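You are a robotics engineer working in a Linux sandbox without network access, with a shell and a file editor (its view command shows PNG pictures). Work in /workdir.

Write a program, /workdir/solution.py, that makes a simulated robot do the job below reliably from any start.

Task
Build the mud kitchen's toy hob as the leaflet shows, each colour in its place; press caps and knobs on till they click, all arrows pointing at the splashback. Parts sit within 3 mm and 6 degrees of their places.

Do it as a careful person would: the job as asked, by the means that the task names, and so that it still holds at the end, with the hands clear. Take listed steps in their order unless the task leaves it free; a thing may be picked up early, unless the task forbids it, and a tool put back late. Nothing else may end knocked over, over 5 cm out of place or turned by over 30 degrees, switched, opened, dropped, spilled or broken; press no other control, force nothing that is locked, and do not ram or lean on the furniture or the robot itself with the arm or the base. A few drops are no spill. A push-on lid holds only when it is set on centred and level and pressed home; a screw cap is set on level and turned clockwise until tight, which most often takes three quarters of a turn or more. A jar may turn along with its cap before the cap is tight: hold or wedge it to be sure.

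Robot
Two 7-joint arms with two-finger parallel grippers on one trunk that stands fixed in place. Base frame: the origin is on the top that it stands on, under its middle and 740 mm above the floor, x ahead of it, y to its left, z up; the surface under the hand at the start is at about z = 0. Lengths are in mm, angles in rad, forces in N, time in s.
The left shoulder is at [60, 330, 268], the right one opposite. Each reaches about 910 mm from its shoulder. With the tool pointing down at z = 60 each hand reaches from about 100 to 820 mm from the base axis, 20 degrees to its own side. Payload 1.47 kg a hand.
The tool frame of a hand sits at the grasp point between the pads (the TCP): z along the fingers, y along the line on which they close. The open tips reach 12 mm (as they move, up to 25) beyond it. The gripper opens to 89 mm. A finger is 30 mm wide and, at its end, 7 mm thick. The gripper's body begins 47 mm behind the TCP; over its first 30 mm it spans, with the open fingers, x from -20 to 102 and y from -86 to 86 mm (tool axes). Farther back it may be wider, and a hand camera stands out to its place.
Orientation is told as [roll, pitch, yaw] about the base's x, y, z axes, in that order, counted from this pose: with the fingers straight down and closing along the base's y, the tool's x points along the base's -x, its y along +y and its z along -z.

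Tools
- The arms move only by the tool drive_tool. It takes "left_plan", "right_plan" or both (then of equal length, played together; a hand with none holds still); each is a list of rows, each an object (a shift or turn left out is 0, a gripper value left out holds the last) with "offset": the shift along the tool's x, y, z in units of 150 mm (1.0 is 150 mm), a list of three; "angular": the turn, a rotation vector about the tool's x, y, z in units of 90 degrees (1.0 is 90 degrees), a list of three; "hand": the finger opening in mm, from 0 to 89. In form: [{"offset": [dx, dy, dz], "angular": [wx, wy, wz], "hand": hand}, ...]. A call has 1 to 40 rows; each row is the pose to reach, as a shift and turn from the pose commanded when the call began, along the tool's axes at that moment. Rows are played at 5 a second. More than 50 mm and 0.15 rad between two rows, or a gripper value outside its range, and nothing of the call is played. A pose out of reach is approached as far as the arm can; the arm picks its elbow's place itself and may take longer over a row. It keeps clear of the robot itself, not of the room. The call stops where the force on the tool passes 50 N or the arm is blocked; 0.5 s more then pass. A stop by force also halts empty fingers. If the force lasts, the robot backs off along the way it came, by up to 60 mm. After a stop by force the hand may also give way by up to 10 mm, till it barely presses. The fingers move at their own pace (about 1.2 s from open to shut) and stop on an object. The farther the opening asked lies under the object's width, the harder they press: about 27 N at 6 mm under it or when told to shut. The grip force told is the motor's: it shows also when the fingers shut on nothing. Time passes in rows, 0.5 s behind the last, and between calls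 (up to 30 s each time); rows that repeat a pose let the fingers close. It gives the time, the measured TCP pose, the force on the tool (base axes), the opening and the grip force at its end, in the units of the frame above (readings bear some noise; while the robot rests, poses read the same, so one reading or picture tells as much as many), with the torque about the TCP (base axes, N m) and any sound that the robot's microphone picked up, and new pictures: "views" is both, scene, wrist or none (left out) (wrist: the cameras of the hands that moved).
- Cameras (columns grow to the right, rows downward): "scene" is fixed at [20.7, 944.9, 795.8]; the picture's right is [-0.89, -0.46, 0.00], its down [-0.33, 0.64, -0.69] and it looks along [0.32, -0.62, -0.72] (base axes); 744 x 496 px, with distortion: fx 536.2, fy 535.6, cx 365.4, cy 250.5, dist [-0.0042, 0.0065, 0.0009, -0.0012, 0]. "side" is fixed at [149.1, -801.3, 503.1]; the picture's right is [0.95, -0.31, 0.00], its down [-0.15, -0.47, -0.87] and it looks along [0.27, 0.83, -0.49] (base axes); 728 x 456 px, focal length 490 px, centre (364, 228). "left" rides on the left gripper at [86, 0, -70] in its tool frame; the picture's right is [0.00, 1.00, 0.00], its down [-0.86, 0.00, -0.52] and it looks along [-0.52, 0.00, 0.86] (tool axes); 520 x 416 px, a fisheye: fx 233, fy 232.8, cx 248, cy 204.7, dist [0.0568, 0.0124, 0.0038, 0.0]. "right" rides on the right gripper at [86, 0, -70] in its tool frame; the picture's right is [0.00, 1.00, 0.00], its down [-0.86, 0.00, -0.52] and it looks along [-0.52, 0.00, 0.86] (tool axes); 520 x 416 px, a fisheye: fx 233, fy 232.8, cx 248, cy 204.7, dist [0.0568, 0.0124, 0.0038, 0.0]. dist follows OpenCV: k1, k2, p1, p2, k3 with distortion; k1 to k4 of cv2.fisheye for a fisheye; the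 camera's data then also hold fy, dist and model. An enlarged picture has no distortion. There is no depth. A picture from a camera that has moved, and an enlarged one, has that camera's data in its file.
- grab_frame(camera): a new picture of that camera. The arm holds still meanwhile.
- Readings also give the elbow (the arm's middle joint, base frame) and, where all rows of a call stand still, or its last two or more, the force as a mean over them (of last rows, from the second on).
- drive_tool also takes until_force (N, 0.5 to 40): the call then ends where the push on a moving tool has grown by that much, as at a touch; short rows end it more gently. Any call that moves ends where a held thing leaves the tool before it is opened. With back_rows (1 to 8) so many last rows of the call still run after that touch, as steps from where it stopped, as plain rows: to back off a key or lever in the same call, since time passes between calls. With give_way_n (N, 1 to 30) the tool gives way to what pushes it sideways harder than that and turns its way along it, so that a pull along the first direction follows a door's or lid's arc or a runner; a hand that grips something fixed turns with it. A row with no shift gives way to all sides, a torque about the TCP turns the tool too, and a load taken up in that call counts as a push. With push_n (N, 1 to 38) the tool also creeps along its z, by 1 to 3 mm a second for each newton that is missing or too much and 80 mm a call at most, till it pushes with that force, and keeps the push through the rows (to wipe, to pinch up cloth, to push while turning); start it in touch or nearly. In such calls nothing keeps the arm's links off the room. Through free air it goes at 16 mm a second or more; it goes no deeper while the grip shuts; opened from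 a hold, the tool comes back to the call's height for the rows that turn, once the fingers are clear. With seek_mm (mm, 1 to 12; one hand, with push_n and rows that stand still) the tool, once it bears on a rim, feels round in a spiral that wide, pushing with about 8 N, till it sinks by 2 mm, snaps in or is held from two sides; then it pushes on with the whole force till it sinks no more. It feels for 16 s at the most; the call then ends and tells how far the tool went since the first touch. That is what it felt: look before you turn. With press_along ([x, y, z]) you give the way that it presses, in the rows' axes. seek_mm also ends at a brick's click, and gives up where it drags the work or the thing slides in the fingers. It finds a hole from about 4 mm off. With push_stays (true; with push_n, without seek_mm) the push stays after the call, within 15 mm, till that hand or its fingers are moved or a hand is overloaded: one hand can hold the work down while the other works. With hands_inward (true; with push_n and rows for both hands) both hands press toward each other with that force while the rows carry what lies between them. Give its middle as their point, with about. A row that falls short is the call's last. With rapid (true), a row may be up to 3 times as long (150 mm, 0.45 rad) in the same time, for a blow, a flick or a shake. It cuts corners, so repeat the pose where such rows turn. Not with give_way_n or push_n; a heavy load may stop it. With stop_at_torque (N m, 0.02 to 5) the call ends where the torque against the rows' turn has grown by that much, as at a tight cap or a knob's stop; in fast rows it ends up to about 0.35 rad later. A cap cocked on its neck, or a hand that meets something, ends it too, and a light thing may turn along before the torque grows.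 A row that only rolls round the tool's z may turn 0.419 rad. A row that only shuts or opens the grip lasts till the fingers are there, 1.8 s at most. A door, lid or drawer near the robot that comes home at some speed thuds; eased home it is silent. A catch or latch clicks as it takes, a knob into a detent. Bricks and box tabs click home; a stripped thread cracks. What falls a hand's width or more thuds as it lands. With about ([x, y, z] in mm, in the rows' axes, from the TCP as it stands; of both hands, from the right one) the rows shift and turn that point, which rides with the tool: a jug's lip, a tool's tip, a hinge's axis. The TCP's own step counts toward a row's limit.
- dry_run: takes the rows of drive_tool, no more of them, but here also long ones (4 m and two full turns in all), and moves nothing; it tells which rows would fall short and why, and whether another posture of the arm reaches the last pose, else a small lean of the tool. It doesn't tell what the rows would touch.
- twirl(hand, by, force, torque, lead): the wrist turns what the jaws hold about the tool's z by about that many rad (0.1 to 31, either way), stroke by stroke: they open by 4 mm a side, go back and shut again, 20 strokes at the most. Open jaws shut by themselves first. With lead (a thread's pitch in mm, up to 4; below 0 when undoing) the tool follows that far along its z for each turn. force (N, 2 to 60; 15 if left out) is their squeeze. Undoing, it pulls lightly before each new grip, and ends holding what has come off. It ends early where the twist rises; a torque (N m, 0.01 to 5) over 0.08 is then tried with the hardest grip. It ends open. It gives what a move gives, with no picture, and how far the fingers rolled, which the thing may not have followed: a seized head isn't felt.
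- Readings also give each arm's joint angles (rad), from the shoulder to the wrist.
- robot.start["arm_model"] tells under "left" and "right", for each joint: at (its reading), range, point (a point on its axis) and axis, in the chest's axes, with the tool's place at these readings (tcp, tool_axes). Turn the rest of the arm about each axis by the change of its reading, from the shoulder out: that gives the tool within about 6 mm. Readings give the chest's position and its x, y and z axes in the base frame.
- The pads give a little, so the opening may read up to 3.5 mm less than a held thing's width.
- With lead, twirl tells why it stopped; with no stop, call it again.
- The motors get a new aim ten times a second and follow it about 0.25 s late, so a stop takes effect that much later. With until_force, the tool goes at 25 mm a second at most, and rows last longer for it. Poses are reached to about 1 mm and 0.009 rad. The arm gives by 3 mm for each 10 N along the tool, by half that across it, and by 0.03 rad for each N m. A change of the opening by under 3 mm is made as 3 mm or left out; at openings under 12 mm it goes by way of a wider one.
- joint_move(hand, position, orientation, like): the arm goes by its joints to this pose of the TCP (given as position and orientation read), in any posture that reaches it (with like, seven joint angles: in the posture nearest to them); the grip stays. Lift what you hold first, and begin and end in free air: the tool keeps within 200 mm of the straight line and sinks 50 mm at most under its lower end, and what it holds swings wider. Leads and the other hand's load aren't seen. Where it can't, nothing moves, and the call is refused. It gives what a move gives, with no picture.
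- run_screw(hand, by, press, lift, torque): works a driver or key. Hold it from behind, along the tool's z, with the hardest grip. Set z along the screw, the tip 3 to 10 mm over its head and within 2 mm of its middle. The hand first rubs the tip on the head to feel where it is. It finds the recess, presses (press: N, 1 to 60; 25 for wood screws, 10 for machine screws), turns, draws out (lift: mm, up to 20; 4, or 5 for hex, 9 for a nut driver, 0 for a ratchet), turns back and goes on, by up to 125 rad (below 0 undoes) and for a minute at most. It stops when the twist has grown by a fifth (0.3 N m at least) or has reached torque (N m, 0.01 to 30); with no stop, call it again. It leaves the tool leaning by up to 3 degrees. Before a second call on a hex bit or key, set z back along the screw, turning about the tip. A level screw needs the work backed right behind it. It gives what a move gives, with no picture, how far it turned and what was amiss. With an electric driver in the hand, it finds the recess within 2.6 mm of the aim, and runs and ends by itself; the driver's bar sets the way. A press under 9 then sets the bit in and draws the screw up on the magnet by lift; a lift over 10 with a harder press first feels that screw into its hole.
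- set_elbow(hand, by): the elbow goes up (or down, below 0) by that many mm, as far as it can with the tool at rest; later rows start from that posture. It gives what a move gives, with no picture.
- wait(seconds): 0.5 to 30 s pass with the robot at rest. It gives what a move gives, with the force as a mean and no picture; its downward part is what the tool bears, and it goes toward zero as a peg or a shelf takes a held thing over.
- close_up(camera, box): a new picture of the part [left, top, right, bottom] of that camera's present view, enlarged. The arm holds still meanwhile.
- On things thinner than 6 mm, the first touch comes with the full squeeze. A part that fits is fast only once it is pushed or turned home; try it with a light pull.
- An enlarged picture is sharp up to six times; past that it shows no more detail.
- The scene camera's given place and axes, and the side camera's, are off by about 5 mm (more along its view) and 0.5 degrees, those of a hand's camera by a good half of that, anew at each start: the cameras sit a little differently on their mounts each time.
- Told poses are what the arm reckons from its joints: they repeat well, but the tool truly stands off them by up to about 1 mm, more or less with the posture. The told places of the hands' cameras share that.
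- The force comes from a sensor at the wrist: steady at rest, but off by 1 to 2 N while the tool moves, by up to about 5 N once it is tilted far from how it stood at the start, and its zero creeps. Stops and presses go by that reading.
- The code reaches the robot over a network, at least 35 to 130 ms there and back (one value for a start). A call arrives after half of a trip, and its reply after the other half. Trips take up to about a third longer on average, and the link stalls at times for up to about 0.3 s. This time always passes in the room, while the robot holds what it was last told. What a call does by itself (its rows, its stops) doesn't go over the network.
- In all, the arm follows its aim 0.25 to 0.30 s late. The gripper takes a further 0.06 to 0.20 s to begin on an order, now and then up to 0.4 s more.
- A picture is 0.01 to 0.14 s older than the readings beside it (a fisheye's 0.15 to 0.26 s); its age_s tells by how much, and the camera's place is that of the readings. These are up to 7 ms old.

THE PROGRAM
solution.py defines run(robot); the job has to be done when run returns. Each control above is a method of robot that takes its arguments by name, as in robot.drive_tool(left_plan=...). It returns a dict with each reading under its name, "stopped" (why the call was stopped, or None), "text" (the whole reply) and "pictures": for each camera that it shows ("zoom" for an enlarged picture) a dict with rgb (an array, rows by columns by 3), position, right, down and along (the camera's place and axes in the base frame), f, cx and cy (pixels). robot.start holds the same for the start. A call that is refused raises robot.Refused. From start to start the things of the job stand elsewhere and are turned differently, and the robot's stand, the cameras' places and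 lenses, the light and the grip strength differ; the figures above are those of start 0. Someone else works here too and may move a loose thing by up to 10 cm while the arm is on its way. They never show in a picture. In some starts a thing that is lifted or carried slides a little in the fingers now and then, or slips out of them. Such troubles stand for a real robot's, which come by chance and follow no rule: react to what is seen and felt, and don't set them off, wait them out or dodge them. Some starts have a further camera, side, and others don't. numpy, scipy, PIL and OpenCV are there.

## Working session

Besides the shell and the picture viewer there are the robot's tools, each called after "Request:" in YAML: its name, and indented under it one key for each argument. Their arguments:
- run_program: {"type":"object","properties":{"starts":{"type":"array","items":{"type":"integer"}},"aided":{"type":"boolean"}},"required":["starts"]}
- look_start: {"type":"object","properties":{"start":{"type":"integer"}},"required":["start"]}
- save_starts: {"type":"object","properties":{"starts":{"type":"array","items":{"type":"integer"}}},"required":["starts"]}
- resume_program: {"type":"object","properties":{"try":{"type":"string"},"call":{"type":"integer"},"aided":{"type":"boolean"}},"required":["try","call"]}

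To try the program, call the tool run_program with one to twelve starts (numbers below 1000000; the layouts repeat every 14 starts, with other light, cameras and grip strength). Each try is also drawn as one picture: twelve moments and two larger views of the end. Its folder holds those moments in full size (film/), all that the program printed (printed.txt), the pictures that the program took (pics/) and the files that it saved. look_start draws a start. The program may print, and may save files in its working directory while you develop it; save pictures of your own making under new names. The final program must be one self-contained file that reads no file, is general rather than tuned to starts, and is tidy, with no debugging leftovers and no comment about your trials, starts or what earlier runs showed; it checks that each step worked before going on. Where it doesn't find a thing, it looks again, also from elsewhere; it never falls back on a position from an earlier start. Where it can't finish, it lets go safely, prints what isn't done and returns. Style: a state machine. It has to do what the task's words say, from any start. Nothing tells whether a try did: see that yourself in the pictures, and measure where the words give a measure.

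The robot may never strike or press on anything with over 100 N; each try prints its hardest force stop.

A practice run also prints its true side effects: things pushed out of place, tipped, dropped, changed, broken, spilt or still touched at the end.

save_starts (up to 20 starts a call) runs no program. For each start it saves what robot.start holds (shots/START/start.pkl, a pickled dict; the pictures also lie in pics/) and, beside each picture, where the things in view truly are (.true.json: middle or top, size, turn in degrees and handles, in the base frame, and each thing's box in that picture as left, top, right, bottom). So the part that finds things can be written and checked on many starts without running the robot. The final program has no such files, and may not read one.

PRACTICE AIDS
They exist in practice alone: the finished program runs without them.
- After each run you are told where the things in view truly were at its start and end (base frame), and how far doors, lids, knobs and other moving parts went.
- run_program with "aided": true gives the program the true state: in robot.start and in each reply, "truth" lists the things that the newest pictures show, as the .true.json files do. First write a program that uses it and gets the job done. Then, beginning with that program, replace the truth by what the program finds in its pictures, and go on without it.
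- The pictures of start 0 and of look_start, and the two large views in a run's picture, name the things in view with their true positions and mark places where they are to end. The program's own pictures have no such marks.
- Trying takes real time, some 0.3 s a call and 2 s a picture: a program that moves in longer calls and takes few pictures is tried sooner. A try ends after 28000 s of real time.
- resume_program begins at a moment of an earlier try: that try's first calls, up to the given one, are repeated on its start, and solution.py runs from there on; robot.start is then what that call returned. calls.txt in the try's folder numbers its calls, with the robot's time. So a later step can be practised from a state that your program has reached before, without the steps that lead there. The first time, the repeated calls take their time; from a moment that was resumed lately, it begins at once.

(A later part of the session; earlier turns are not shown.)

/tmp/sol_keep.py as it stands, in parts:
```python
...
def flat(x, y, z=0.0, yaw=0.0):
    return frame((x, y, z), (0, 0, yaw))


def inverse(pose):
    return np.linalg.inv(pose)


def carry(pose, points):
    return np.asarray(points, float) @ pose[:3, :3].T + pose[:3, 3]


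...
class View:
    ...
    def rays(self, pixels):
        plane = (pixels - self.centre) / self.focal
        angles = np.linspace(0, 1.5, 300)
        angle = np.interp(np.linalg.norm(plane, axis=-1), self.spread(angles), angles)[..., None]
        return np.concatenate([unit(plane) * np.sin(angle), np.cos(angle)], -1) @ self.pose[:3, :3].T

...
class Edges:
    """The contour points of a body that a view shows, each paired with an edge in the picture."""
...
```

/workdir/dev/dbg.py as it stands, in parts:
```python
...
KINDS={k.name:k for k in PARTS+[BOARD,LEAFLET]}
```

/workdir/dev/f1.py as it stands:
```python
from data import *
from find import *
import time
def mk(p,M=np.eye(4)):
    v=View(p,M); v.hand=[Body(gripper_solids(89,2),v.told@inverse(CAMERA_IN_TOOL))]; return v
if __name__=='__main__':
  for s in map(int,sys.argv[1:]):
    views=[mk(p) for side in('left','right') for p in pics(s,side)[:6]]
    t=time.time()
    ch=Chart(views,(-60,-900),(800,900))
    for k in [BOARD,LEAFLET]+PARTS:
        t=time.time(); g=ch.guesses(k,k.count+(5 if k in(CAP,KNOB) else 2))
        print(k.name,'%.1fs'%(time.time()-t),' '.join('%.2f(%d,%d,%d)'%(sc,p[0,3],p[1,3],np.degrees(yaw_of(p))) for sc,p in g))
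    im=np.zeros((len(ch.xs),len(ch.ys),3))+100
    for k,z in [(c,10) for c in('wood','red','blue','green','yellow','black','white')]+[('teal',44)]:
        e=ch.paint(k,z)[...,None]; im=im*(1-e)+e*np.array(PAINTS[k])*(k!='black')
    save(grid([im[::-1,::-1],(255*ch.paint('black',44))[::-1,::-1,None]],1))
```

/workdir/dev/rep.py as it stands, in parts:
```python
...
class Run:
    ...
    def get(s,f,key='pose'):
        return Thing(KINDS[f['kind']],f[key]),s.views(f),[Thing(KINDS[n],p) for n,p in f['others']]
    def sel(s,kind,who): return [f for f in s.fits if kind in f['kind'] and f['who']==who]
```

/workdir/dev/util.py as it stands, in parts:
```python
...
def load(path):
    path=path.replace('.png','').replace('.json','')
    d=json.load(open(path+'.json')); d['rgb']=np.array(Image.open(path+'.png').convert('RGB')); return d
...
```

```bash
cd /workdir && cat dev/find.py dev/arm.py
```

```text
from model import *  # dev
# ---------------------------------------------------------------- finding things

ON_TABLE = (20, 20, 0, 0, 0, 0.3)       # how freely a thing that lies flat may shift and turn in a fit
BORNE_OUT = 0.5                         # the share of its contour that shows a thing to be there


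class Chart:
    """Views laid over each other as a map of level planes."""

    def __init__(self, views, low, high, cell):
        self.views, self.cell = views, cell
        self.xs, self.ys = (np.arange(a, b, cell) for a, b in zip(low, high))
        self.layers = {}

    def layer(self, z):
        """For each view the cells that it covers, how well it sees them, and their tones."""
        pieces = []
        for view in self.views:
            rows, columns = (np.nonzero(np.abs(axis - at) < 1.1 * view.eye[2])[0]
                             for axis, at in zip((self.xs, self.ys), view.eye))
            if len(rows) and len(columns):
                cells = np.meshgrid(self.xs[rows], self.ys[columns], [z], indexing="ij")
                points = np.concatenate(cells, -1)
                pixels = view.project(points)
                free, table = view.backdrop
                steepness = np.maximum(unit(view.eye - points)[..., 2] - 0.65, 0)
                pieces.append((np.s_[rows[0]:rows[-1] + 1, columns[0]:columns[-1] + 1],
                               sample(free, (pixels - 1.5) / 4, cv2.BORDER_CONSTANT) * steepness ** 2,
                               tone(sample(view.rgb, pixels), table)))
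        return pieces

    def paint(self, paint, z):
        if z not in self.layers:
            self.layers[z] = self.layer(z)
        total = np.zeros((len(self.xs), len(self.ys)), np.float32)
        weights = np.full_like(total, 1e-3)
        for window, weight, tones in self.layers[z]:
            total[window] += weight * likeness(paint, *tones)
            weights[window] += weight
        return total / weights

    def stencil(self, body, border):
        """Positive on the body as seen from above, negative in a border round it."""
        half = int((body.extent + border) / self.cell) + 2
        inside = np.zeros((2 * half + 1,) * 2, np.uint8)
        for solid in body.solids:
            corners = (carry(body.pose, solid.points)[:, 1::-1] / self.cell + half) * 16
            cv2.fillConvexPoly(inside, cv2.convexHull(corners.astype(np.int32)), 1, shift=4)
        around = (cv2.distanceTransform(1 - inside, cv2.DIST_L2, 3) <= border / self.cell) & (inside == 0)
        return (inside / inside.sum() - around / around.sum()).astype(np.float32)

    def matches(self, solids, z, yaws, count, border):
        """The count places (x, y, yaw) where the plane at z looks most like the solids, with scores."""
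        paint = self.paint(solids[0].paint, z)
        best, best_yaw = np.full(paint.shape, -1, np.float32), np.zeros(paint.shape)
        for yaw in yaws:
            stencil = self.stencil(Body(solids, flat(0, 0, 0, yaw)), border)
            score = cv2.filter2D(paint, -1, stencil, borderType=cv2.BORDER_CONSTANT)
            best_yaw[score > best] = yaw
            best = np.maximum(best, score)
        found, apart = [], min(Body(solids, None).extent + 10, 70)
        for _ in range(count):
            row, column = np.unravel_index(best.argmax(), best.shape)
            found.append((best[row, column], self.xs[row], self.ys[column], best_yaw[row, column]))
            cv2.circle(best, (int(column), int(row)), int(apart / self.cell), -1, -1)
        return found


def best_views(views, place, count):
    """The views that show a place from nearest and most steeply."""
    def merit(view):
        pixel = view.project(place[None, None])
        shown = sample(view.backdrop[0], (pixel - 1.5) / 4, cv2.BORDER_CONSTANT)[0, 0]
        return (shown + 0.1) * unit(view.eye - place)[2] ** 2 / np.linalg.norm(view.eye - place)
    return sorted(views, key=merit, reverse=True)[:count]


def read_arrow(knob, views):
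    """Turns a knob's pose to where its white arrow points."""
    arrow = knob.solids[-1]
    chart = Chart(views, knob.place[:2] - 24, knob.place[:2] + 24, 0.5)
    (_, x, y, yaw), = chart.matches([arrow], knob.place[2] + arrow.middle[2],
                                    np.arange(0, 2 * np.pi, 0.1), 1, border=3.0)
    if np.linalg.norm(knob.place[:2] - (x, y)) < 8:
        knob.pose = flat(x, y, knob.place[2], yaw)


def candidates(chart, kind, others):
    """Things of a kind where the chart suggests them, each fitted to the views and rated."""
    extent = Body(kind.solids, None).extent
    solids = [solid for solid in kind.solids if not solid.sunk
              and solid.points[:, 2].min() <= kind.level <= solid.points[:, 2].max() + 3]
    yaws = np.arange(0, np.pi, 10 / extent) if extent > 50 else [0.0]
    rated = []
    for score, x, y, yaw in chart.matches(solids, kind.level, yaws, 3 * kind.count, max(8, extent / 6)):
        for turn in kind.doubts if score > 0.15 else ():
            thing = Thing(kind, flat(x, y, kind.rest, yaw + turn))
            views = best_views(chart.views, thing.place, 3)
            if kind is KNOB:
                read_arrow(thing, views)
            reaches = (20, 10, 5, 3, 2) if extent > 50 else (6, 3, 2)
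            rated.append((fit(thing, views, others, ON_TABLE, reaches), score, thing))
    return rated


def calibrate(board, views):
    """How the camera of the views sits on its mount, from the board seen from several sides."""
    sigmas = np.array([4, 4, 4, 0.008, 0.008, 0.008, 20, 20, 0.1])
    change, start = np.zeros(9), board.pose

    def unpack(by):
        return frame(by[:3], by[3:6]), start @ flat(by[6], by[7], 0, by[8])

    def misses(by):
        mount, pose = unpack(by)
        return np.concatenate([edges.misses(pose, edges.view.told @ mount) for edges in found])

    for reach in (12, 6, 3, 1.5, 1):
        mount, board.pose = unpack(change)
        for view in views:
            view.pose = view.told @ mount
        found = [Edges(view, board, [], reach) for view in views]
        change = robust_solve(misses, change, sigmas, np.concatenate([edges.weights for edges in found]),
                              max(reach / 2, 0.6))
    mount, board.pose = unpack(change)
    return mount


def choose(rated, wanted):
    """The best-rated things that don't lie in each other, as many of each kind as are wanted."""
    chosen = []
    for rating, _, thing in sorted(rated, key=lambda entry: -entry[0] - 0.3 * entry[1]):
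        room = sum(other.kind is thing.kind for other in chosen) < wanted.count(thing.kind)
        apart = all(np.linalg.norm(other.place[:2] - thing.place[:2])
                    > (60 if other.kind is thing.kind and thing.extent > 50 else 25) for other in chosen)
        if rating > BORNE_OUT and room and apart:
            chosen.append(thing); thing.q=rating
    return chosen
from find import *  # dev
# ---------------------------------------------------------------- an arm

OPEN = 89.0
ROW_SHIFT, ROW_TURN = 45.0, 0.135
INNER_RADIUS = 270.0                    # routes keep this far from the arm's column
STATION_RADIUS, STATION_HEIGHT = 400.0, 280.0
TOOL_AT_REST = np.diag([-1.0, 1.0, -1.0])


def tool_pose(position, heading, lean=0.0):
    """Fingers down, the camera's side toward heading, the wrist leaning that way by lean."""
    return flat(*position, heading) @ frame(rotvec=(0, lean, 0)) @ np.diag([1, -1, -1, 1])


def heading_of(tool):
    return np.arctan2(tool[0, 1], -tool[1, 1])


def lean_of(tool):
    return np.arcsin(-tool[2, 0])


def rows_between(start, end, shift):
    """Poses on the straight way to end, at most shift apart."""
    way = inverse(start) @ end
    offset, turn = way[:3, 3], rotvec_of(way)
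    count = int(np.ceil(max(np.linalg.norm(offset) / shift, np.linalg.norm(turn) / ROW_TURN, 1)))
    return [start @ frame(offset * k / count, turn * k / count) for k in range(1, count + 1)]


class Arm:
    """One arm with its gripper and camera. Its turn is the tool's heading less the arm's azimuth."""

    def __init__(self, robot, side):
        self.robot, self.side, self.reading = robot, side, robot.start
        self.shoulder = np.add(robot.start["chest position"], robot.start["arm_model"][side]["point"][0])
        self.outward = np.sign(self.shoulder[1])
        self.aim = self.pose
        self.mount = np.eye(4)

    def read(self, name):
        return self.reading[f"{self.side}_{name}"]

    @property
    def pose(self):
        pose = frame(self.read("position"))
        pose[:3, :3] = Rotation.from_euler("xyz", self.read("orientation")).as_matrix() @ TOOL_AT_REST
        return pose

    def polar(self, point):
        dx, dy = point[:2] - self.shoulder[:2]
        return np.arctan2(dy, dx), np.hypot(dx, dy)

    def turn_at(self, tool):
        return wrap(heading_of(tool) - self.polar(tool[:3, 3])[0])

    def station(self, azimuth, radius, z, turn):
        x, y = self.shoulder[:2] + radius * np.array([np.cos(azimuth), np.sin(azimuth)])
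        return tool_pose((x, y, z), azimuth + turn)

    def strain(self, tool):
        """0 for an easy pose, 1 at the limit of the arm's reach or of its wrist's turn."""
        wrist = carry(tool, (0, 0, -270))
        azimuth, radius = self.polar(wrist)
        return max(0, (np.linalg.norm(wrist - self.shoulder) - 600) / 90, (250 - radius) / 60,
                   (abs(wrap(heading_of(tool) - azimuth)) - 1.6) / 1.0, (abs(azimuth) - 1.7) / 0.5)

    def route(self, start, end, z):
        """Poses from start up to z, across in front of the column, and down to end."""
        (from_azimuth, from_radius), (to_azimuth, to_radius) = (self.polar(p[:3, 3]) for p in (start, end))
        share = np.linspace(0, 1, 400)
        sweep = np.clip(abs(to_azimuth - from_azimuth), 1e-3, 2.2)
        straight = np.sin(sweep) / (np.sin((1 - share) * sweep) / from_radius + np.sin(share * sweep) / to_radius)
        inner = np.minimum(np.minimum(from_radius + 600 * share, to_radius + 600 * (1 - share)), INNER_RADIUS)
        radius, azimuth = np.maximum(straight, inner), from_azimuth + (to_azimuth - from_azimuth) * share
        path = np.column_stack([self.shoulder[0] + radius * np.cos(azimuth),
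                                self.shoulder[1] + radius * np.sin(azimuth),
                                np.interp(share, (0, 1), (max(z, start[2, 3]), max(z, end[2, 3]))),
                                azimuth + np.interp(share, (0, 1), (self.turn_at(start), self.turn_at(end))),
                                np.interp(share, (0, 1), (lean_of(start), lean_of(end)))])
        steps = np.abs(np.diff(path, axis=0))
        effort = np.maximum(np.linalg.norm(steps[:, :3], axis=1) / ROW_SHIFT,
                            np.linalg.norm(steps[:, 3:], axis=1) / ROW_TURN)
        effort = np.concatenate([[0], np.cumsum(effort + 1e-6)])
        marks = np.linspace(0, effort[-1], int(effort[-1]) + 2)
        across = [tool_pose(row[:3], *row[3:]) for row in
                  np.column_stack([np.interp(marks, effort, column) for column in path.T])]
        up, down = rows_between(start, across[0], 25), rows_between(across[-1], end, 25)
        return [*up, across[0], *across[1:], across[-1], *down]

    def plan(self, poses, gap=None):
        ways = [inverse(self.aim) @ pose for pose in poses]
        return {self.side + "_plan": [
            {"offset": (way[:3, 3] / 150).tolist(), "angular": (rotvec_of(way) / (np.pi / 2)).tolist(),
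             **({} if gap is None else {"hand": float(gap)})} for way in ways]}

    def reaches(self, *legs):
        """Whether the arm could follow these lists of poses, one after the other."""
        rows = 40 // len(legs)
        poses = [pose for leg in legs for pose in leg[::-int(np.ceil(len(leg) / rows))][::-1]]
        return "fall short" not in self.robot.dry_run(**self.plan(poses))["text"]

    def drive(self, poses, gap=None, **options):
        """Moves through the poses and tells whether it reached the last."""
        poses = list(poses)
        while poses:
            ways = [inverse(self.aim) @ pose for pose in poses[:40]]
            count = next((k for k, way in enumerate(ways) if np.linalg.norm(rotvec_of(way)) > 2.9), len(ways))
            self.reading = self.robot.drive_tool(**self.plan(poses[:count], gap), **options)
            self.aim, poses = poses[count - 1], poses[count:]
            miss = inverse(self.aim) @ self.pose
            if self.reading["stopped"] or np.linalg.norm(miss[:3, 3]) > 4 or np.linalg.norm(rotvec_of(miss)) > 0.04:
                self.aim = self.pose
                return False
            self.aim = self.aim @ frame(0.25 * miss[:3, 3], 0.25 * rotvec_of(miss))
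        return True

    def travel(self, end, z, gap=None):
        return self.drive([*self.route(self.aim, end, z), end], gap)

    def move(self, end, shift=25, gap=None, **options):
        return self.drive([*rows_between(self.aim, end, shift), end], gap, **options)

    def set_gap(self, gap):
        self.drive([self.aim], gap)

    def unwind(self, azimuth, turn):
        """Goes by the joints to a high station, into the posture with the elbow up."""
        tool = self.station(azimuth, STATION_RADIUS, STATION_HEIGHT, turn)
        like = (-self.outward * azimuth, -0.3, 0, 2.2, 0, 1.25, self.outward * turn)
        angles = Rotation.from_matrix(tool[:3, :3] @ TOOL_AT_REST).as_euler("xyz")
        self.reading = self.robot.joint_move(hand=self.side, position=tool[:3, 3].tolist(),
                                             orientation=angles.tolist(), like=[float(q) for q in like])
        self.aim = self.pose

    def swing(self, azimuth, turn):
        """Draws the hand up and in, and swings round to a high station."""
        start, radius = self.polar(self.aim[:3, 3])
        if self.aim[2, 3] < STATION_HEIGHT - 20 or abs(radius - STATION_RADIUS) > 60:
            self.travel(self.station(start, STATION_RADIUS, STATION_HEIGHT, self.turn_at(self.aim)), STATION_HEIGHT)
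        for stop in np.linspace(start, azimuth, int(abs(azimuth - start) / 1.7) + 2)[1:]:
            self.unwind(stop, turn)

    def view_of(self, picture):
        return View(picture, self.mount, [Body(gripper_solids(self.read("finger_gap"), 1.5), self.pose)])

    def look(self):
        return self.view_of(self.robot.grab_frame(camera=self.side)["pictures"][self.side])

    def zoom(self, view, points):
        """An enlarged picture of the part of the present view that shows the points."""
        pixels = view.project(points)
        middle, half = (pixels.min(0) + pixels.max(0)) / 2, max(np.ptp(pixels, axis=0).max() / 2 + 10, 45)
        half = min(half, view.size.min() / 2)
        middle = np.clip(middle, half, view.size - half)
        box = [int(edge) for edge in (*(middle - half), *(middle + half))]
        return self.view_of(self.robot.close_up(camera=self.side, box=box)["pictures"]["zoom"])
```

```bash
cd /workdir && cat dev/plan.py dev/job.py
```

```text
from arm import *  # dev
# ---------------------------------------------------------------- planning

LEANS = np.radians([0, 12, -12, 24, -24])
FINGER_ROOM = 6.0       # each finger stands this far off a part before and after the grip
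HOVER = 75.0            # how far above its grip the hand looks at a part


def grip_on(kind, turn, lean, along=0.0):
    """The tool's pose in a part's frame, with the fingers' lowest corner as deep as it may go."""
    low, high = kind.faces
    corner = min(15, 0.4 * (high - low) / max(abs(np.tan(lean)), 1e-3))
    way = np.sign(lean)
    tip = tip_length(kind.width - 3)
    return flat(0, 0, 0, turn) @ tool_pose((along + way * corner, 0, low), 0, lean) @ flat(-15 * way, 0, -tip)


class Room:
    """What the hand has to keep clear of: low things to pass over and tall ones to pass by."""

    def __init__(self, low, tall):
        self.low, self.tall = (np.concatenate([body.skin for body in bodies]) for bodies in (low, tall))
        self.points = np.concatenate([self.low, self.tall])

    @staticmethod
    def clearance(bodies, tool, points):
        """bodies are given in the tool's frame."""
        near = points[np.linalg.norm(points[:, :2] - tool[:2, 3], axis=1) < 200]
        return min(solid.distance(local) for body in bodies
                   for local in [carry(inverse(tool @ body.pose), near)] for solid in body.solids)

    def elbow_room(self, hand, tool, floor):
        """How far the hand keeps from everything that stands higher than floor."""
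        return self.clearance([hand], tool, self.points[self.points[:, 2] > floor])

    def travel_height(self, arm, start, end, bodies):
        """The lowest height at which the bodies get across untouched, or None."""
        corners = np.concatenate([body.corners for body in bodies])
        offsets = np.concatenate([corners @ pose[:3, :3].T for pose in (start, end)])
        offsets = offsets[offsets[:, 2] < 45]
        track = np.array([pose[:2, 3] for pose in arm.route(start, end, 0)])
        near = cKDTree(track).query(self.low[:, :2])[0] < np.linalg.norm(offsets[:, :2], axis=1).max() + 30
        lowest = self.low[near, 2].max(initial=0) + 15 - offsets[:, 2].min()
        for z in np.arange(lowest, 340, 50):
            if all(self.clearance(bodies, pose, self.tall) > 4 for pose in arm.route(start, end, z)):
                return z
        return None


def hand_body(gap):
    return Body(gripper_solids(gap) + wrist_solids(), np.eye(4))


@dataclass
class Plan:
    arm: Arm
    grip: np.ndarray        # the tool in the frame of the part as it lies
    spin: np.ndarray        # how the part is to be turned from its goal's pose
    cost: float


def plans(arms, room, part, goal):
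    """Ways to bring a part to a goal, the best first."""
    kind = part.kind
    hand = hand_body(kind.width + 2 * FINGER_ROOM)

    def ends(pose, grip):
        """For each arm the cost of taking the part at pose so, by the part's spins."""
        costs = np.full((len(arms), len(kind.spins)), np.inf)
        for index, spin in enumerate(kind.spins):
            tool = pose @ flat(0, 0, 0, spin) @ grip
            strains = np.array([max(arm.strain(tool), arm.strain(raised(tool, HOVER))) for arm in arms])
            if strains.min() < 1:
                space = room.elbow_room(hand, tool, pose[2, 3] + kind.faces[0] - 1)
                if space > 0.5:
                    turns = np.array([abs(arm.turn_at(tool)) for arm in arms])
                    costs[:, index] = np.where(strains < 1, strains ** 2 + 0.1 * turns + 6 / (min(space, 20) + 1), np.inf)
        return costs

    found = []
    for lean in LEANS:
        for turn in kind.grips:
            grip = grip_on(kind, turn, lean)
            take, give = ends(part.pose, grip), ends(goal, grip)
            for index, arm in enumerate(arms):
                for first in np.argsort(take[index])[:3]:
                    for second in np.argsort(give[index])[:3]:
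                        cost = take[index, first] + give[index, second] + 5 * abs(lean)
                        if np.isfinite(cost):
                            before, after = kind.spins[first], kind.spins[second]
                            found.append(Plan(arm, flat(0, 0, 0, before) @ grip, flat(0, 0, 0, after - before), cost))
    return sorted(found, key=lambda plan: plan.cost)
from plan import *  # dev
# ---------------------------------------------------------------- the job

SURVEY_AZIMUTHS = np.radians([100, 68, 35, 0, -32, -62])


class Job:
    def __init__(self, robot):
        self.arms = [Arm(robot, side) for side in ("left", "right")]
        self.trunk = Body(trunk_solids([arm.shoulder for arm in self.arms]), np.eye(4))
        self.board = self.leaflet = self.arm = None
        self.loose, self.done = [], []
        self.steps = list(LEAFLET_STEPS)

    def run(self):
        state = self.start
        while state:
            log('==', state.__name__)  # dbg
            state = state()

    def use(self, arm, azimuth, turn):
        """Parks the other arm, and brings this one round if it was parked or its elbow has strayed."""
        if self.arm not in (None, arm):
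            self.arm.swing(self.arm.outward * SURVEY_AZIMUTHS[0], self.arm.outward * np.pi / 2)
        if self.arm is not arm or abs(arm.read("joint angles")[2]) > 0.6:
            arm.swing(azimuth, turn)
        self.arm = arm

    def mounted(self):
        return [Thing(step.kind, self.board.pose @ step.pose) for step in self.done]

    def others(self, *but):
        return [body for body in (self.board, self.leaflet, self.trunk, *self.loose, *self.mounted()) if body not in but]

    def room(self, *but):
        tall = [self.leaflet, self.trunk]
        return Room(self.others(*tall, *but), tall)

    def start(self):
        for arm in self.arms:
            arm.move(raised(arm.aim, max(300 - arm.aim[2, 3], 0)), ROW_SHIFT, OPEN)
            arm.unwind(arm.outward * SURVEY_AZIMUTHS[0], arm.outward * np.pi / 2)
        return self.survey

    def survey(self):
        views = {}
        for arm in self.arms:
            self.use(arm, arm.outward * SURVEY_AZIMUTHS[0], arm.outward * np.pi / 2)
            views[arm] = []
            for azimuth in SURVEY_AZIMUTHS:
                arm.swing(arm.outward * azimuth, arm.outward * np.pi / 2)
                views[arm].append(arm.look())
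        everything = sum(views.values(), [])
        self.board = max(candidates(Chart(everything, (50, -700), (800, 700), 4), BOARD, []), key=lambda c: c[0])[2]
        log('board', pp(self.board.pose))  # dbg
        for arm in self.arms[::-1]:
            azimuth, radius = arm.polar(self.board.place)
            self.use(arm, azimuth, arm.outward * np.pi / 2)
            close = []
            for turn, out, aside, z in ((135, 0, 0, 190), (45, -70, 50, 150), (-45, 0, -70, 190), (-135, -70, -50, 150)):
                distance = np.clip(radius + out, 280, 620)
                arm.travel(arm.station(azimuth + aside / distance, distance, z, np.radians(turn) * arm.outward), z)
                close.append(arm.look())
            arm.mount = calibrate(self.board, close)
            log('mount', arm.side, pp(arm.mount), pp(self.board.pose))  # dbg
            for view in views[arm]:
                view.pose = view.told @ arm.mount
        y = self.board.place[1]
        chart = Chart(everything, (-20, y - 620), (800, y + 620), 2)
        self.leaflet = max(candidates(chart, LEAFLET, [self.board]), key=lambda c: c[0])[2]
        rated = [entry for kind in PARTS for entry in candidates(chart, kind, [self.board, self.trunk])]
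        self.loose = choose(rated, [step.kind for step in self.steps])
        for t in self.loose: log(t.kind.name, pp(t.pose), t.q)  # dbg
        pickle.dump([(t.kind.name, t.pose) for t in (self.board, self.leaflet, *self.loose)], open('found.pkl', 'wb'))  # dbg
        return self.choose_part

    def goal(self):
        return self.board.pose @ self.steps[0].pose

    def choose_part(self):
        if not self.steps:
            return None
        kind, goal = self.steps[0].kind, self.goal()
        rank = sum((self.board.pose @ step.pose)[1, 3] < goal[1, 3] for step in self.steps if step.kind is kind)
        self.part = sorted((thing for thing in self.loose if thing.kind is kind), key=lambda thing: thing.place[1])[rank]
        log('#####', kind.name, pp(self.part.pose))  # dbg
        return self.approach

    def approach(self):
        part, kind, room = self.part, self.part.kind, self.room(self.part)
        for plan in plans(self.arms, room, part, self.goal())[:30]:
            take, give = part.pose @ plan.grip, raised(self.goal() @ plan.spin @ plan.grip, kind.entry - kind.seat + 10)
            self.height = room.travel_height(plan.arm, take, give, [hand_body(kind.width), Body(kind.solids, inverse(plan.grip))])
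            if not self.height:
                continue
            arm, hover = plan.arm, raised(take, HOVER)
            self.use(arm, arm.polar(take[:3, 3])[0], arm.turn_at(take))
            z = self.room().travel_height(arm, arm.aim, hover, [hand_body(OPEN)]) or 300
            if arm.reaches([*arm.route(arm.aim, hover, z), take], [*arm.route(take, give, self.height), raised(give, kind.seat - kind.entry - 10)]):
                break
        else:
            return None
        self.plan = plan
        log('plan', arm.side, 'lean', np.degrees(lean_of(take)), 'turns', np.degrees(arm.turn_at(take)), np.degrees(arm.turn_at(give)), plan.cost, self.height)  # dbg
        gap = kind.width + 2 * FINGER_ROOM
        if not arm.travel(hover, z, max(gap, 60)):
            return None
        views = [arm.look()]
        before = part.pose
        if kind is KNOB:
            views.append(arm.zoom(views[0], part.corners))
            read_arrow(part, views[1:])
        rating = fit(part, views, self.others(part), (20, 20, 0, 0, 0, 0.3 * (len(kind.spins) < 3)), (8, 4, 2, 1))
        log('look', rating, pp(part.pose), pp(inverse(before) @ part.pose))  # dbg
        if rating < BORNE_OUT:
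            return None
        if abs(yaw_of(inverse(before) @ part.pose)) > 0.3:
            return self.approach
        return self.grasp

    def grasp(self):
        arm, part, kind = self.arm, self.part, self.part.kind
        take = part.pose @ self.plan.grip
        arm.move(raised(take, 35), gap=kind.width + 2 * FINGER_ROOM)
        if not arm.move(take, 5, until_force=10):
            return None
        arm.set_gap(max(kind.width - 10, 0))
        self.held = inverse(arm.pose) @ part.pose
        self.loose.remove(part)
        return self.bring

    def bring(self):
        arm, part, kind = self.arm, self.part, self.part.kind
        above = raised(self.goal() @ self.plan.spin @ inverse(self.held), kind.entry - kind.seat + 10)
        arm.move(raised(arm.aim, 15), 5)
        if not arm.travel(above, self.height):
            return None
        return self.line_up

    def line_up(self):
        arm, part, kind = self.arm, self.part, self.part.kind
        part.pose = arm.pose @ self.held
        views = [arm.look()]
        if part.extent < 50:
            views.append(arm.zoom(views[0], np.vstack([part.corners, carry(self.goal(), [(0, 0, 0)])])))
        axes = flat(*part.place, heading_of(arm.pose))
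        before = part.pose
        rating = fit(part, views, self.others(), (3, 1, 1.5, 0.005, 0.03, 0.1 if kind is KNOB else 0.005), (5, 2.5, 1.2, 0.8), axes)
        log('in hand', rating, pp(inverse(axes) @ part.pose @ inverse(before) @ axes))  # dbg
        self.held = inverse(arm.pose) @ part.pose
        seen = Thing(BOARD, self.board.pose)
        rating = fit(seen, views, [part, *self.others(self.board)], (10, 10, 1.5, 0.004, 0.004, 0.05), (5, 2.5, 1.2, 0.8))
        log('board', rating, pp(seen.pose))  # dbg
        goal = seen.pose @ self.steps[0].pose
        self.target = flat(*goal[:3, 3], yaw_of(goal))
        self.board.pose = flat(*seen.place[:2], 0, yaw_of(seen.pose))
        return self.seat

    def foot(self):
        return (self.arm.pose @ self.held)[2, 3] - self.target[2, 3] + self.part.kind.seat

    def seat(self):
        arm, part, kind = self.arm, self.part, self.part.kind
        home = self.target @ self.plan.spin @ inverse(self.held)
        arm.move(raised(home, kind.entry - kind.seat + 3), 5)
        log('above', pp(inverse(self.target @ self.plan.spin) @ arm.pose @ self.held))  # dbg
        arm.move(raised(home, -10), 2.5, until_force=8)
        log('touch', self.foot(), pp(inverse(self.target @ self.plan.spin) @ arm.pose @ self.held))  # dbg
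        if kind.clicks:
            for _ in range(3):
                arm.move(raised(arm.aim, -4), 1, until_force=30)
                log('press', self.foot(), arm.reading['text'][-150:].replace(chr(10),' '))  # dbg
                if arm.reading['stopped'] or arm.read('contact_force')[2] > 30: break
            arm.drive([raised(arm.pose, 0.5)])
        return self.release

    def release(self):
        arm, part, kind = self.arm, self.part, self.part.kind
        part.pose = arm.pose @ self.held
        arm.set_gap(kind.width + 2 * FINGER_ROOM)
        arm.move(raised(arm.aim, 25), 12)
        arm.move(raised(arm.aim, 40), gap=max(kind.width + 2 * FINGER_ROOM, 60))
        views = [arm.look()]
        views.append(arm.zoom(views[0], part.corners))
        seen = Thing(BOARD, self.board.pose)
        fit(seen, views, [part, *self.others(self.board)], (10, 10, 1.5, 0.004, 0.004, 0.05), (5, 2.5, 1.2, 0.8))
        rating = fit(part, views, self.others(), (2, 2, 3, 0.02, 0.02, 0.1 * (len(kind.spins) < 3)), (5, 2.5, 1.2, 0.8))
        log('check', rating, pp(inverse(seen.pose @ self.steps[0].pose) @ part.pose))  # dbg
        self.done.append(self.steps.pop(0))
        return self.choose_part


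def run(robot):
    Job(robot).run()
```

```bash
cd /workdir && ls runs runs/011_start0 | head -40; cat lg.sh; cat dev/e3.py; grep -n -E "^(#####|plan|look|in hand|board|touch|check)" runs/011_start0/log.txt | tail -58 | cut -c1-110; cat runs/012*/log.txt | cut -c1-200 | head -40
```

```text
runs:
002_start0
004_start0
005_start0
006_start0
007_start0
008_start140
008_start141
008_start142
008_start143
008_start144
008_start145
008_start146
009_start147
009_start148
009_start149
009_start150
009_start151
009_start152
009_start153
010_start0
011_start0
012_start0

runs/011_start0:
calls.txt
film
film.png
fits.pkl
found.pkl
log.txt
pics
printed.txt
solution.py
#!/bin/bash
# usage: lg.sh run start from-pattern to-pattern
sed -n "/$3/,/$4/p" /workdir/runs/$1_start$2/log.txt | grep -v "^==" | cut -c1-${5:-200}
def run(robot):
    a=Arm(robot,'right')
    def st(tag,pic=False):
        r=a.reading; z=''
        log(tag,'aim %.1f'%a.aim[2,3],r['right_position'],r['right_contact_force'],r.get('heard',''),(r['stopped'] or '')[:20])
    def drive(dz,n,**o):
        ps=[raised(a.aim,dz*k/n) for k in range(1,n+1)]
        a.reading=robot.drive_tool(**a.plan(ps),**o); a.aim=a.pose if a.reading['stopped'] else ps[-1]
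    drive(-25,12,until_force=5); st('touch')
    for k in range(22):
        drive(-1,1); st('down')
        if a.read('contact_force')[2]>38: break
    for k in range(24):
        drive(1.5,1); st('up')
        if a.pose[2,3]>80: break
    drive(-8,4,until_force=5); st('touch')
    a.reading=robot.drive_tool(**a.plan([a.aim]*10),push_n=36); st('push_n'); log(a.reading['text'][:600])
    a.aim=a.pose
    for k in range(5):
        drive(1,1); st('up')
436:touch 34.17 (-0.3 -0.8 0.2|0.0 -0.0 -0.1)
441:check 0.95 (-0.0 -0.2 0.3|-0.0 0.1 -180.0)
443:##### red collar (194.3 -344.8 0.0|0.0 0.0 -5.2)
462:plan right lean 12.0 turns 1.02 102.53 2.97 111.72
464:look 0.91 (194.7 -345.0 0.0|0.0 0.0 -5.2) (0.5 -0.2 0.0|0.0 0.0 -0.0)
474:in hand 0.95 (0.5 -0.8 1.8|0.1 0.2 0.0)
475:board 0.8 (398.9 143.4 1.6|-0.2 -0.8 1.5)
480:touch 47.84 (0.4 -0.4 1.8|0.2 0.0 0.1)
485:check 0.94 (0.6 0.1 0.7|0.2 0.3 170.1)
487:##### blue collar (93.0 431.8 0.0|0.0 0.0 2.2)
495:plan left lean 24.0 turns 0.1 25.69 3.19 113.15
497:look 0.92 (93.3 432.6 0.0|0.0 0.0 2.2) (0.4 0.9 0.0|0.0 0.0 -0.0)
506:in hand 0.97 (0.0 0.2 1.1|0.1 -0.4 0.0)
507:board 0.67 (398.7 143.8 0.1|0.0 -0.1 1.4)
512:touch 46.88 (-0.3 0.1 0.9|-0.1 0.1 -0.1)
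517:check 0.8 (-0.5 0.3 0.7|-0.9 0.4 -80.1)
519:##### yellow collar (226.0 444.9 0.0|0.0 0.0 -5.3)
524:plan left lean -0.0 turns 0.02 46.18 1.47 109.13
526:look 0.86 (226.0 445.9 0.0|0.0 0.0 -5.3) (-0.1 0.9 0.0|0.0 0.0 -0.0)
535:in hand 0.95 (-0.3 0.5 0.4|0.2 0.5 -0.0)
536:board 0.82 (398.4 143.7 -0.1|0.1 0.0 1.4)
541:touch 46.47 (0.7 0.0 0.5|0.0 0.1 -0.2)
546:check 0.8 (-0.7 0.0 0.8|-0.9 0.9 -40.1)
548:##### green collar (122.1 -59.4 0.0|0.0 0.0 2.2)
551:plan left lean -0.0 turns 23.15 53.85 0.9 109.13
553:look 0.92 (123.2 -58.9 0.0|0.0 0.0 2.2) (1.1 0.5 0.0|0.0 0.0 -0.0)
562:in hand 0.95 (1.6 0.8 0.9|0.0 0.4 -0.0)
563:board 0.82 (399.1 142.9 0.7|1.2 -0.1 1.4)
568:touch 48.77 (0.6 -0.3 2.8|0.0 -0.0 -0.1)
573:check 0.78 (-0.8 -1.2 0.8|1.3 0.7 59.8)
575:##### knob (320.4 463.8 0.0|0.0 0.0 146.4)
578:plan left lean -0.0 turns 109.21 11.46 1.0 110.77
580:look 0.93 (320.3 465.0 0.0|0.0 0.0 145.6) (0.7 -0.9 0.0|0.0 0.0 -0.9)
589:in hand 0.95 (0.6 1.1 0.2|-0.1 0.4 1.9)
590:board 0.88 (398.8 143.8 0.1|-0.4 0.1 1.3)
595:touch 62.9 (-0.1 -0.6 8.9|0.2 -0.1 0.1)
607:check 0.9 (1.1 -0.5 3.7|0.5 0.5 10.1)
609:##### knob (268.3 355.2 0.0|0.0 0.0 -89.6)
612:plan left lean -0.0 turns -96.48 35.55 1.42 124.17
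614:look 0.85 (267.8 355.7 0.0|0.0 0.0 -91.7) (-0.5 -0.5 0.0|0.0 0.0 -2.1)
623:in hand 0.94 (1.1 0.6 0.4|-0.0 0.6 -0.2)
624:board 0.82 (398.5 144.4 -0.2|-0.3 0.3 1.4)
629:touch 56.08 (-0.3 -0.8 2.1|-0.3 0.1 -0.0)
641:check 0.86 (0.8 -0.2 2.9|0.3 1.0 0.2)
643:##### knob (210.4 -63.1 0.0|0.0 0.0 -115.6)
646:plan left lean -0.0 turns -46.55 46.2 0.77 110.77
648:look 0.94 (210.9 -62.8 0.0|0.0 0.0 -116.3) (-0.5 0.3 0.0|0.0 0.0 -0.7)
657:in hand 0.96 (1.6 1.0 -0.1|-0.1 0.4 0.1)
658:board 0.8 (398.8 143.5 -0.4|0.0 0.0 1.3)
663:touch 56.12 (-0.1 -0.5 2.1|0.2 0.2 0.1)
675:check 0.88 (0.9 -0.2 3.7|0.1 1.0 -0.2)
677:##### knob (145.6 -183.0 0.0|0.0 0.0 -55.2)
680:plan left lean -0.0 turns 25.37 53.77 0.75 110.77
682:look 0.89 (146.5 -182.7 0.0|0.0 0.0 -57.3) (0.3 0.9 0.0|0.0 0.0 -2.2)
691:in hand 0.92 (0.7 0.2 0.2|-0.1 0.6 0.2)
692:board 0.81 (399.7 143.7 -0.0|0.2 -0.3 1.4)
697:touch 56.89 (-0.5 -0.4 2.9|0.1 0.1 0.3)
709:check 0.77 (1.7 -0.2 4.2|-0.1 1.1 0.4)
touch aim 75.6 [365.0, 221.4, 75.6] [-0.4, 0.2, 1.1]  stopped in row 9 (ri
down aim 74.6 [365.1, 221.4, 75.6] [-0.8, -0.3, 2.5]  
down aim 73.6 [365.2, 221.5, 75.5] [-1.1, -1.1, 4.4]  
down aim 72.6 [365.2, 221.5, 75.5] [-1.5, -2.4, 6.2]  
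down aim 71.6 [365.2, 221.5, 75.5] [-2.2, -3.4, 7.7]  
down aim 70.6 [365.3, 221.6, 75.2] [-2.4, -3.7, 8.9]  
down aim 69.6 [365.5, 221.8, 74.5] [-2.1, -3.4, 9.1]  
down aim 68.6 [365.5, 221.9, 74.2] [-1.1, -2.7, 9.1]  
down aim 67.6 [365.5, 222.2, 73.7] [-1.1, -2.6, 9.2]  
down aim 66.6 [365.8, 222.7, 72.2] [-0.8, -2.5, 8.8]  
down aim 65.6 [365.8, 222.8, 71.8] [-0.5, -1.9, 8.4]  
down aim 64.6 [365.9, 223.0, 71.5] [-1.3, -3.3, 11.1]  
down aim 63.6 [365.9, 223.0, 71.6] [-0.7, -2.0, 11.9]  
down aim 62.6 [365.9, 223.0, 71.5] [-1.3, -2.6, 13.3]  
down aim 61.6 [366.0, 223.0, 71.5] [-1.8, -3.5, 14.9]  
down aim 60.6 [366.0, 223.1, 71.5] [-2.2, -4.2, 16.6]  
down aim 59.6 [366.0, 223.1, 71.5] [-2.6, -5.0, 18.0]  
down aim 58.6 [366.1, 223.2, 71.5] [-2.8, -5.7, 19.6]  
down aim 57.6 [366.2, 223.4, 71.5] [-3.1, -6.6, 21.4]  
down aim 56.6 [366.3, 223.7, 71.7] [-3.4, -6.9, 22.6]  
down aim 55.6 [366.4, 223.9, 71.7] [-4.3, -8.8, 24.8]  
down aim 54.6 [366.4, 223.9, 71.7] [-4.6, -9.7, 26.4]  
down aim 53.6 [366.4, 223.9, 71.6] [-5.2, -10.6, 28.2]  
up aim 55.1 [366.4, 223.9, 71.7] [-4.3, -8.7, 25.0]  
up aim 56.6 [366.4, 223.9, 71.7] [-3.7, -8.0, 23.1]  
up aim 58.1 [366.4, 223.9, 71.7] [-2.9, -6.2, 20.1]  
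up aim 59.6 [366.4, 223.9, 71.7] [-2.4, -5.1, 18.3]  
up aim 61.1 [366.4, 223.9, 71.7] [-1.2, -3.0, 15.0]  
up aim 62.6 [366.4, 223.9, 71.8] [-1.0, -2.4, 13.4]  
up aim 64.1 [366.4, 223.9, 71.8] [-0.5, -1.4, 12.0]  
up aim 65.6 [366.3, 223.9, 71.8] [0.3, 0.3, 8.7]  
up aim 67.1 [366.3, 223.9, 71.8] [0.7, 0.9, 7.0]  
up aim 68.6 [366.1, 223.4, 71.8] [1.5, 2.3, 3.7]  
up aim 70.1 [366.1, 223.2, 71.8] [2.0, 3.5, 1.9]  
up aim 71.6 [366.1, 223.0, 72.1] [2.3, 4.6, -0.8]  
up aim 73.1 [365.5, 222.7, 72.3] [1.8, 3.4, -1.5]  
up aim 74.6 [365.1, 222.2, 73.3] [2.1, 3.2, -1.6]  
up aim 76.1 [365.0, 222.1, 75.2] [2.4, 3.4, -2.1]  
up aim 77.6 [365.0, 222.3, 75.8] [2.5, 4.1, -2.4]  
up aim 79.1 [364.1, 221.3, 78.5] [-0.2, 0.0, 0.2]  
```

```bash
cd /workdir/dev && cat rep.py dbg.py p1.py; cat ../runs/011_start0/printed.txt | head -20; python3 - <<'E'
import json
t=json.load(open('/workdir/shots/0/pics/000_scene.true.json')) if __import__('os').path.exists('/workdir/shots/0/pics/000_scene.true.json') else None
print(str(t)[:1500])
E
ls ../shots | tr '\n' ' '
```

```text
from dbg import *
import pickle
class Run:
    def __init__(s,name):
        s.dir=glob.glob(f'/workdir/runs/{name}*')[0]; s.fits=pickle.load(open(s.dir+'/fits.pkl','rb'))
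        s.files=[f for f in sorted(glob.glob(s.dir+'/pics/*.png'),key=lambda f:int(os.path.basename(f).split('_')[0])) if not os.path.basename(f).startswith('000')]
    def views(s,f):
        out=[]
        for n,pose,tool,gap in f['views']:
            v=View(load(s.files[n-1])); v.pose=pose; v.hand=[Body(gripper_solids(gap,1.5),tool)]; out.append(v)
        return out
    def get(s,f,key='pose'):
        return Thing(KINDS[f['kind']],f[key]),s.views(f),[Thing(KINDS[n],p) for n,p in f['others']]
    def sel(s,kind,who): return [f for f in s.fits if kind in f['kind'] and f['who']==who]
from f1 import *
def overlay(view,body,others=(),size=300,reach=2,pad=10):
    e=Edges(view,body,list(others),reach)
    px=view.project(body.corners); lo,hi=px.min(0)-pad,px.max(0)+pad
    c=(lo+hi)/2; k=size/max(hi-lo)
    A=np.array([[k,0,size/2-k*c[0]],[0,k,size/2-k*c[1]]])
    im=cv2.warpAffine(view.rgb,A,(size,size),flags=cv2.INTER_CUBIC).clip(0,255).astype(np.uint8)
    ok=e.agree(body.pose) if len(e.local) else []
    for p,n,o,g,w in zip(e.pixels,e.normal,e.offset,ok,e.weights):
        a=A@[*p,1]; b=A@[*(p+n*o),1]
        cv2.line(im,tuple(a.round().astype(int).tolist()),tuple(b.round().astype(int).tolist()),(255,0,0) if w else (0,0,255),1)
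        cv2.circle(im,tuple(a.round().astype(int).tolist()),1,(0,255,0) if g else (255,0,255),-1)
    return im
KINDS={k.name:k for k in PARTS+[BOARD,LEAFLET]}
from dbg import *
from plan import *
import pickle,time
np.set_printoptions(legacy="1.25")
class R: pass
def world(s):
    r=R(); r.start=pickle.load(open(f'/workdir/shots/{s}/start.pkl','rb'))
    arms=[Arm(r,k) for k in('left','right')]
    th=[Thing(KINDS[n],p) for n,p in pickle.load(open(f'/tmp/found{s}.pkl','rb'))]
    return arms,th[0],th[1],th[2:]
if __name__=='__main__':
  for s in map(int,sys.argv[1:]):
    arms,board,leaf,loose=world(s); trunk=Body(trunk_solids([a.shoulder for a in arms]),np.eye(4)); done=[]; t0=time.time(); out=[]
    for i,st in enumerate(LEAFLET_STEPS):
        goal=board.pose@st.pose
        c=sorted([t for t in loose if t.kind is st.kind],key=lambda t:t.place[1])
        rank=sum((board.pose@o.pose)[1,3]<goal[1,3] for o in LEAFLET_STEPS[i:] if o.kind is st.kind)
        part=c[min(rank,len(c)-1)]; loose.remove(part)
        room=Room([board]+loose+done,[leaf,trunk])
        P=plans(arms,room,part,goal); z=None
        for k,p in enumerate(P[:10]):
            a,b=part.pose@p.grip,goal@p.spin@p.grip
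            z=room.travel_height(p.arm,a,raised(b,st.kind.entry-st.kind.seat+10),[hand_body(st.kind.width),Body(st.kind.solids,inverse(p.grip))])
            if z: break
        out.append('%s:%s'%(st.kind.name[:8],'NONE%s'%part.place[:2].round() if not z else '%s%d/%.1f/%d%s'%(p.arm.side[0],round(np.degrees(lean_of(p.grip))),p.cost,z,'*'*k)))
        done.append(Thing(st.kind,goal))
    print(s,'%.0fs'%(time.time()-t0),' '.join(out))
{'time_s': 0.0, 'things': [{'name': 'toy hob board', 'centre': [398.0, 143.0, 33.0], 'size': [320.0, 290.0, 66.0], 'yaw': -89.0, 'tilt': 0, 'foot_top_z': [0.0, 66.0], 'box': [289, 146, 473, 284]}, {'name': 'red burner ring', 'centre': [515.0, -74.0, 7.0], 'size': [58.0, 58.0, 13.0], 'yaw': -99.0, 'tilt': 0, 'foot_top_z': [0.0, 13.0], 'box': [370, 137, 393, 153]}, {'name': 'blue burner ring', 'centre': [587.0, 360.0, 7.0], 'size': [48.0, 48.0, 13.0], 'yaw': 123.0, 'tilt': 0, 'foot_top_z': [0.0, 13.0], 'box': [245, 235, 269, 255]}, {'name': 'yellow burner ring', 'centre': [316.0, 686.0, 7.0], 'size': [58.0, 58.0, 13.0], 'yaw': 176.0, 'tilt': 0, 'foot_top_z': [0.0, 13.0], 'box': [258, 418, 297, 458]}, {'name': 'green burner ring', 'centre': [258.0, -141.0, 7.0], 'size': [48.0, 48.0, 13.0], 'yaw': 122.0, 'tilt': 0, 'foot_top_z': [0.0, 13.0], 'box': [478, 151, 498, 166]}, {'name': 'black pan support', 'centre': [450.0, 485.0, 24.0], 'size': [110.0, 186.0, 48.0], 'yaw': -91.0, 'tilt': 0, 'foot_top_z': [0.0, 48.0], 'box': [215, 260, 336, 356]}, {'name': 'black pan support', 'centre': [403.0, -193.0, 24.0], 'size': [110.0, 186.0, 48.0], 'yaw': -91.0, 'tilt': 0, 'foot_top_z': [0.0, 48.0], 'box': [399, 100, 484, 155]}, {'name': 'white knob panel', 'centre': [391.0, 583.0, 6.0], 'size': [290.0, 48.0, 12.0], 'yaw': 1.0, 'tilt': 0, 'foot_top_z': [0.0, 12.0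], 'box': [196, 323, 358, 415]}, {'name': 'red knob collar', 'centre': [195.0, -345.0, 4.0], 'size': [41.0, 41.0, 8.0], 'yaw': -157.0, 
0 1 10 1003 1004 1005 11 12 13 14 15 16 2 28 29 3 4 5 5006 5007 5008 6 7 77777 8 88888 9 99999 
```

```bash
cd /workdir/dev && cat > metro4.py <<'E'
from rep import *
from scipy.optimize import least_squares
np.set_printoptions(precision=2,suppress=True,legacy="1.25")
R=Run('011')
def rays_of(f):
    b,vs,o=R.get(f); out=[]
    for v in vs[-1:]:
        e=Edges(v,b,o,1.5); k=e.weights>0
        d=v.rays((e.pixels+e.normal*e.offset[:,None])[k]); t=np.linalg.norm(carry(b.pose,e.local[k])-v.eye,axis=1)
        out.append(v.eye+d[:,None]*(t[:,None]+np.arange(-8,8,0.2))[...,None])
    return np.concatenate(out)
def sd(P,r,h,cr,cv,cb):
    rho=np.hypot(P[...,0],P[...,1]); z=P[...,2]
    return np.max([rho-r,z-h,-z,((rho-r+cr)*cv+(z-h)*cr)/np.hypot(cr,cv),((rho-r+cb)-z)/2**.5],0).min(1)
for kind,x0 in (('cap',(19,14,2,2,1)),('red ring|yellow ring',(29,13,1,1,1)),('blue ring|green ring',(24,13,1,1,1)),('collar',(20.5,8,1,1,1))):
    D=[]
    for k in kind.split('|'):
        for f in R.sel(k,'line_up'): D.append((f['before'],rays_of(f)))
        if kind!='cap':
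            for f in R.sel(k,'release'):
                p=f['pose']; D.append((flat(p[0,3],p[1,3],KINDS[f['kind']].seat),rays_of(f)))
    def res(x):
        return np.concatenate([sd(carry(inverse(p),P)-[x[5+3*i],x[6+3*i],x[7+3*i]],*x[:5]) for i,(p,P) in enumerate(D)]+[x[7::3]*1.0,(x[:5]-x0)*0.3])
    s=least_squares(res,np.r_[x0,np.zeros(3*len(D))],loss='cauchy',f_scale=0.2,diff_step=None)
    print(kind,s.x[:5],'dz',s.x[7::3],'mad',np.median(np.abs(s.fun)).round(3),len(s.fun))
E
python3 metro4.py
```

```text
cap [19.06 14.27  2.01  2.78  1.1 ] dz [ 0.21 -0.02  0.05 -0.2 ] mad 0.014 420
red ring|yellow ring [28.99 13.26  0.72  0.76  0.92] dz [ 0.14 -0.06 -0.12  0.07] mad 0.031 554
blue ring|green ring [23.98 13.43  0.73  0.83  1.12] dz [ 0.02  0.07  0.02 -0.06] mad 0.02 610
collar [20.45  8.12  1.1   0.55  0.93] dz [ 1.18  0.52 -0.16  0.03  0.06 -0.02  0.05  0.1 ] mad 0.024 935
```

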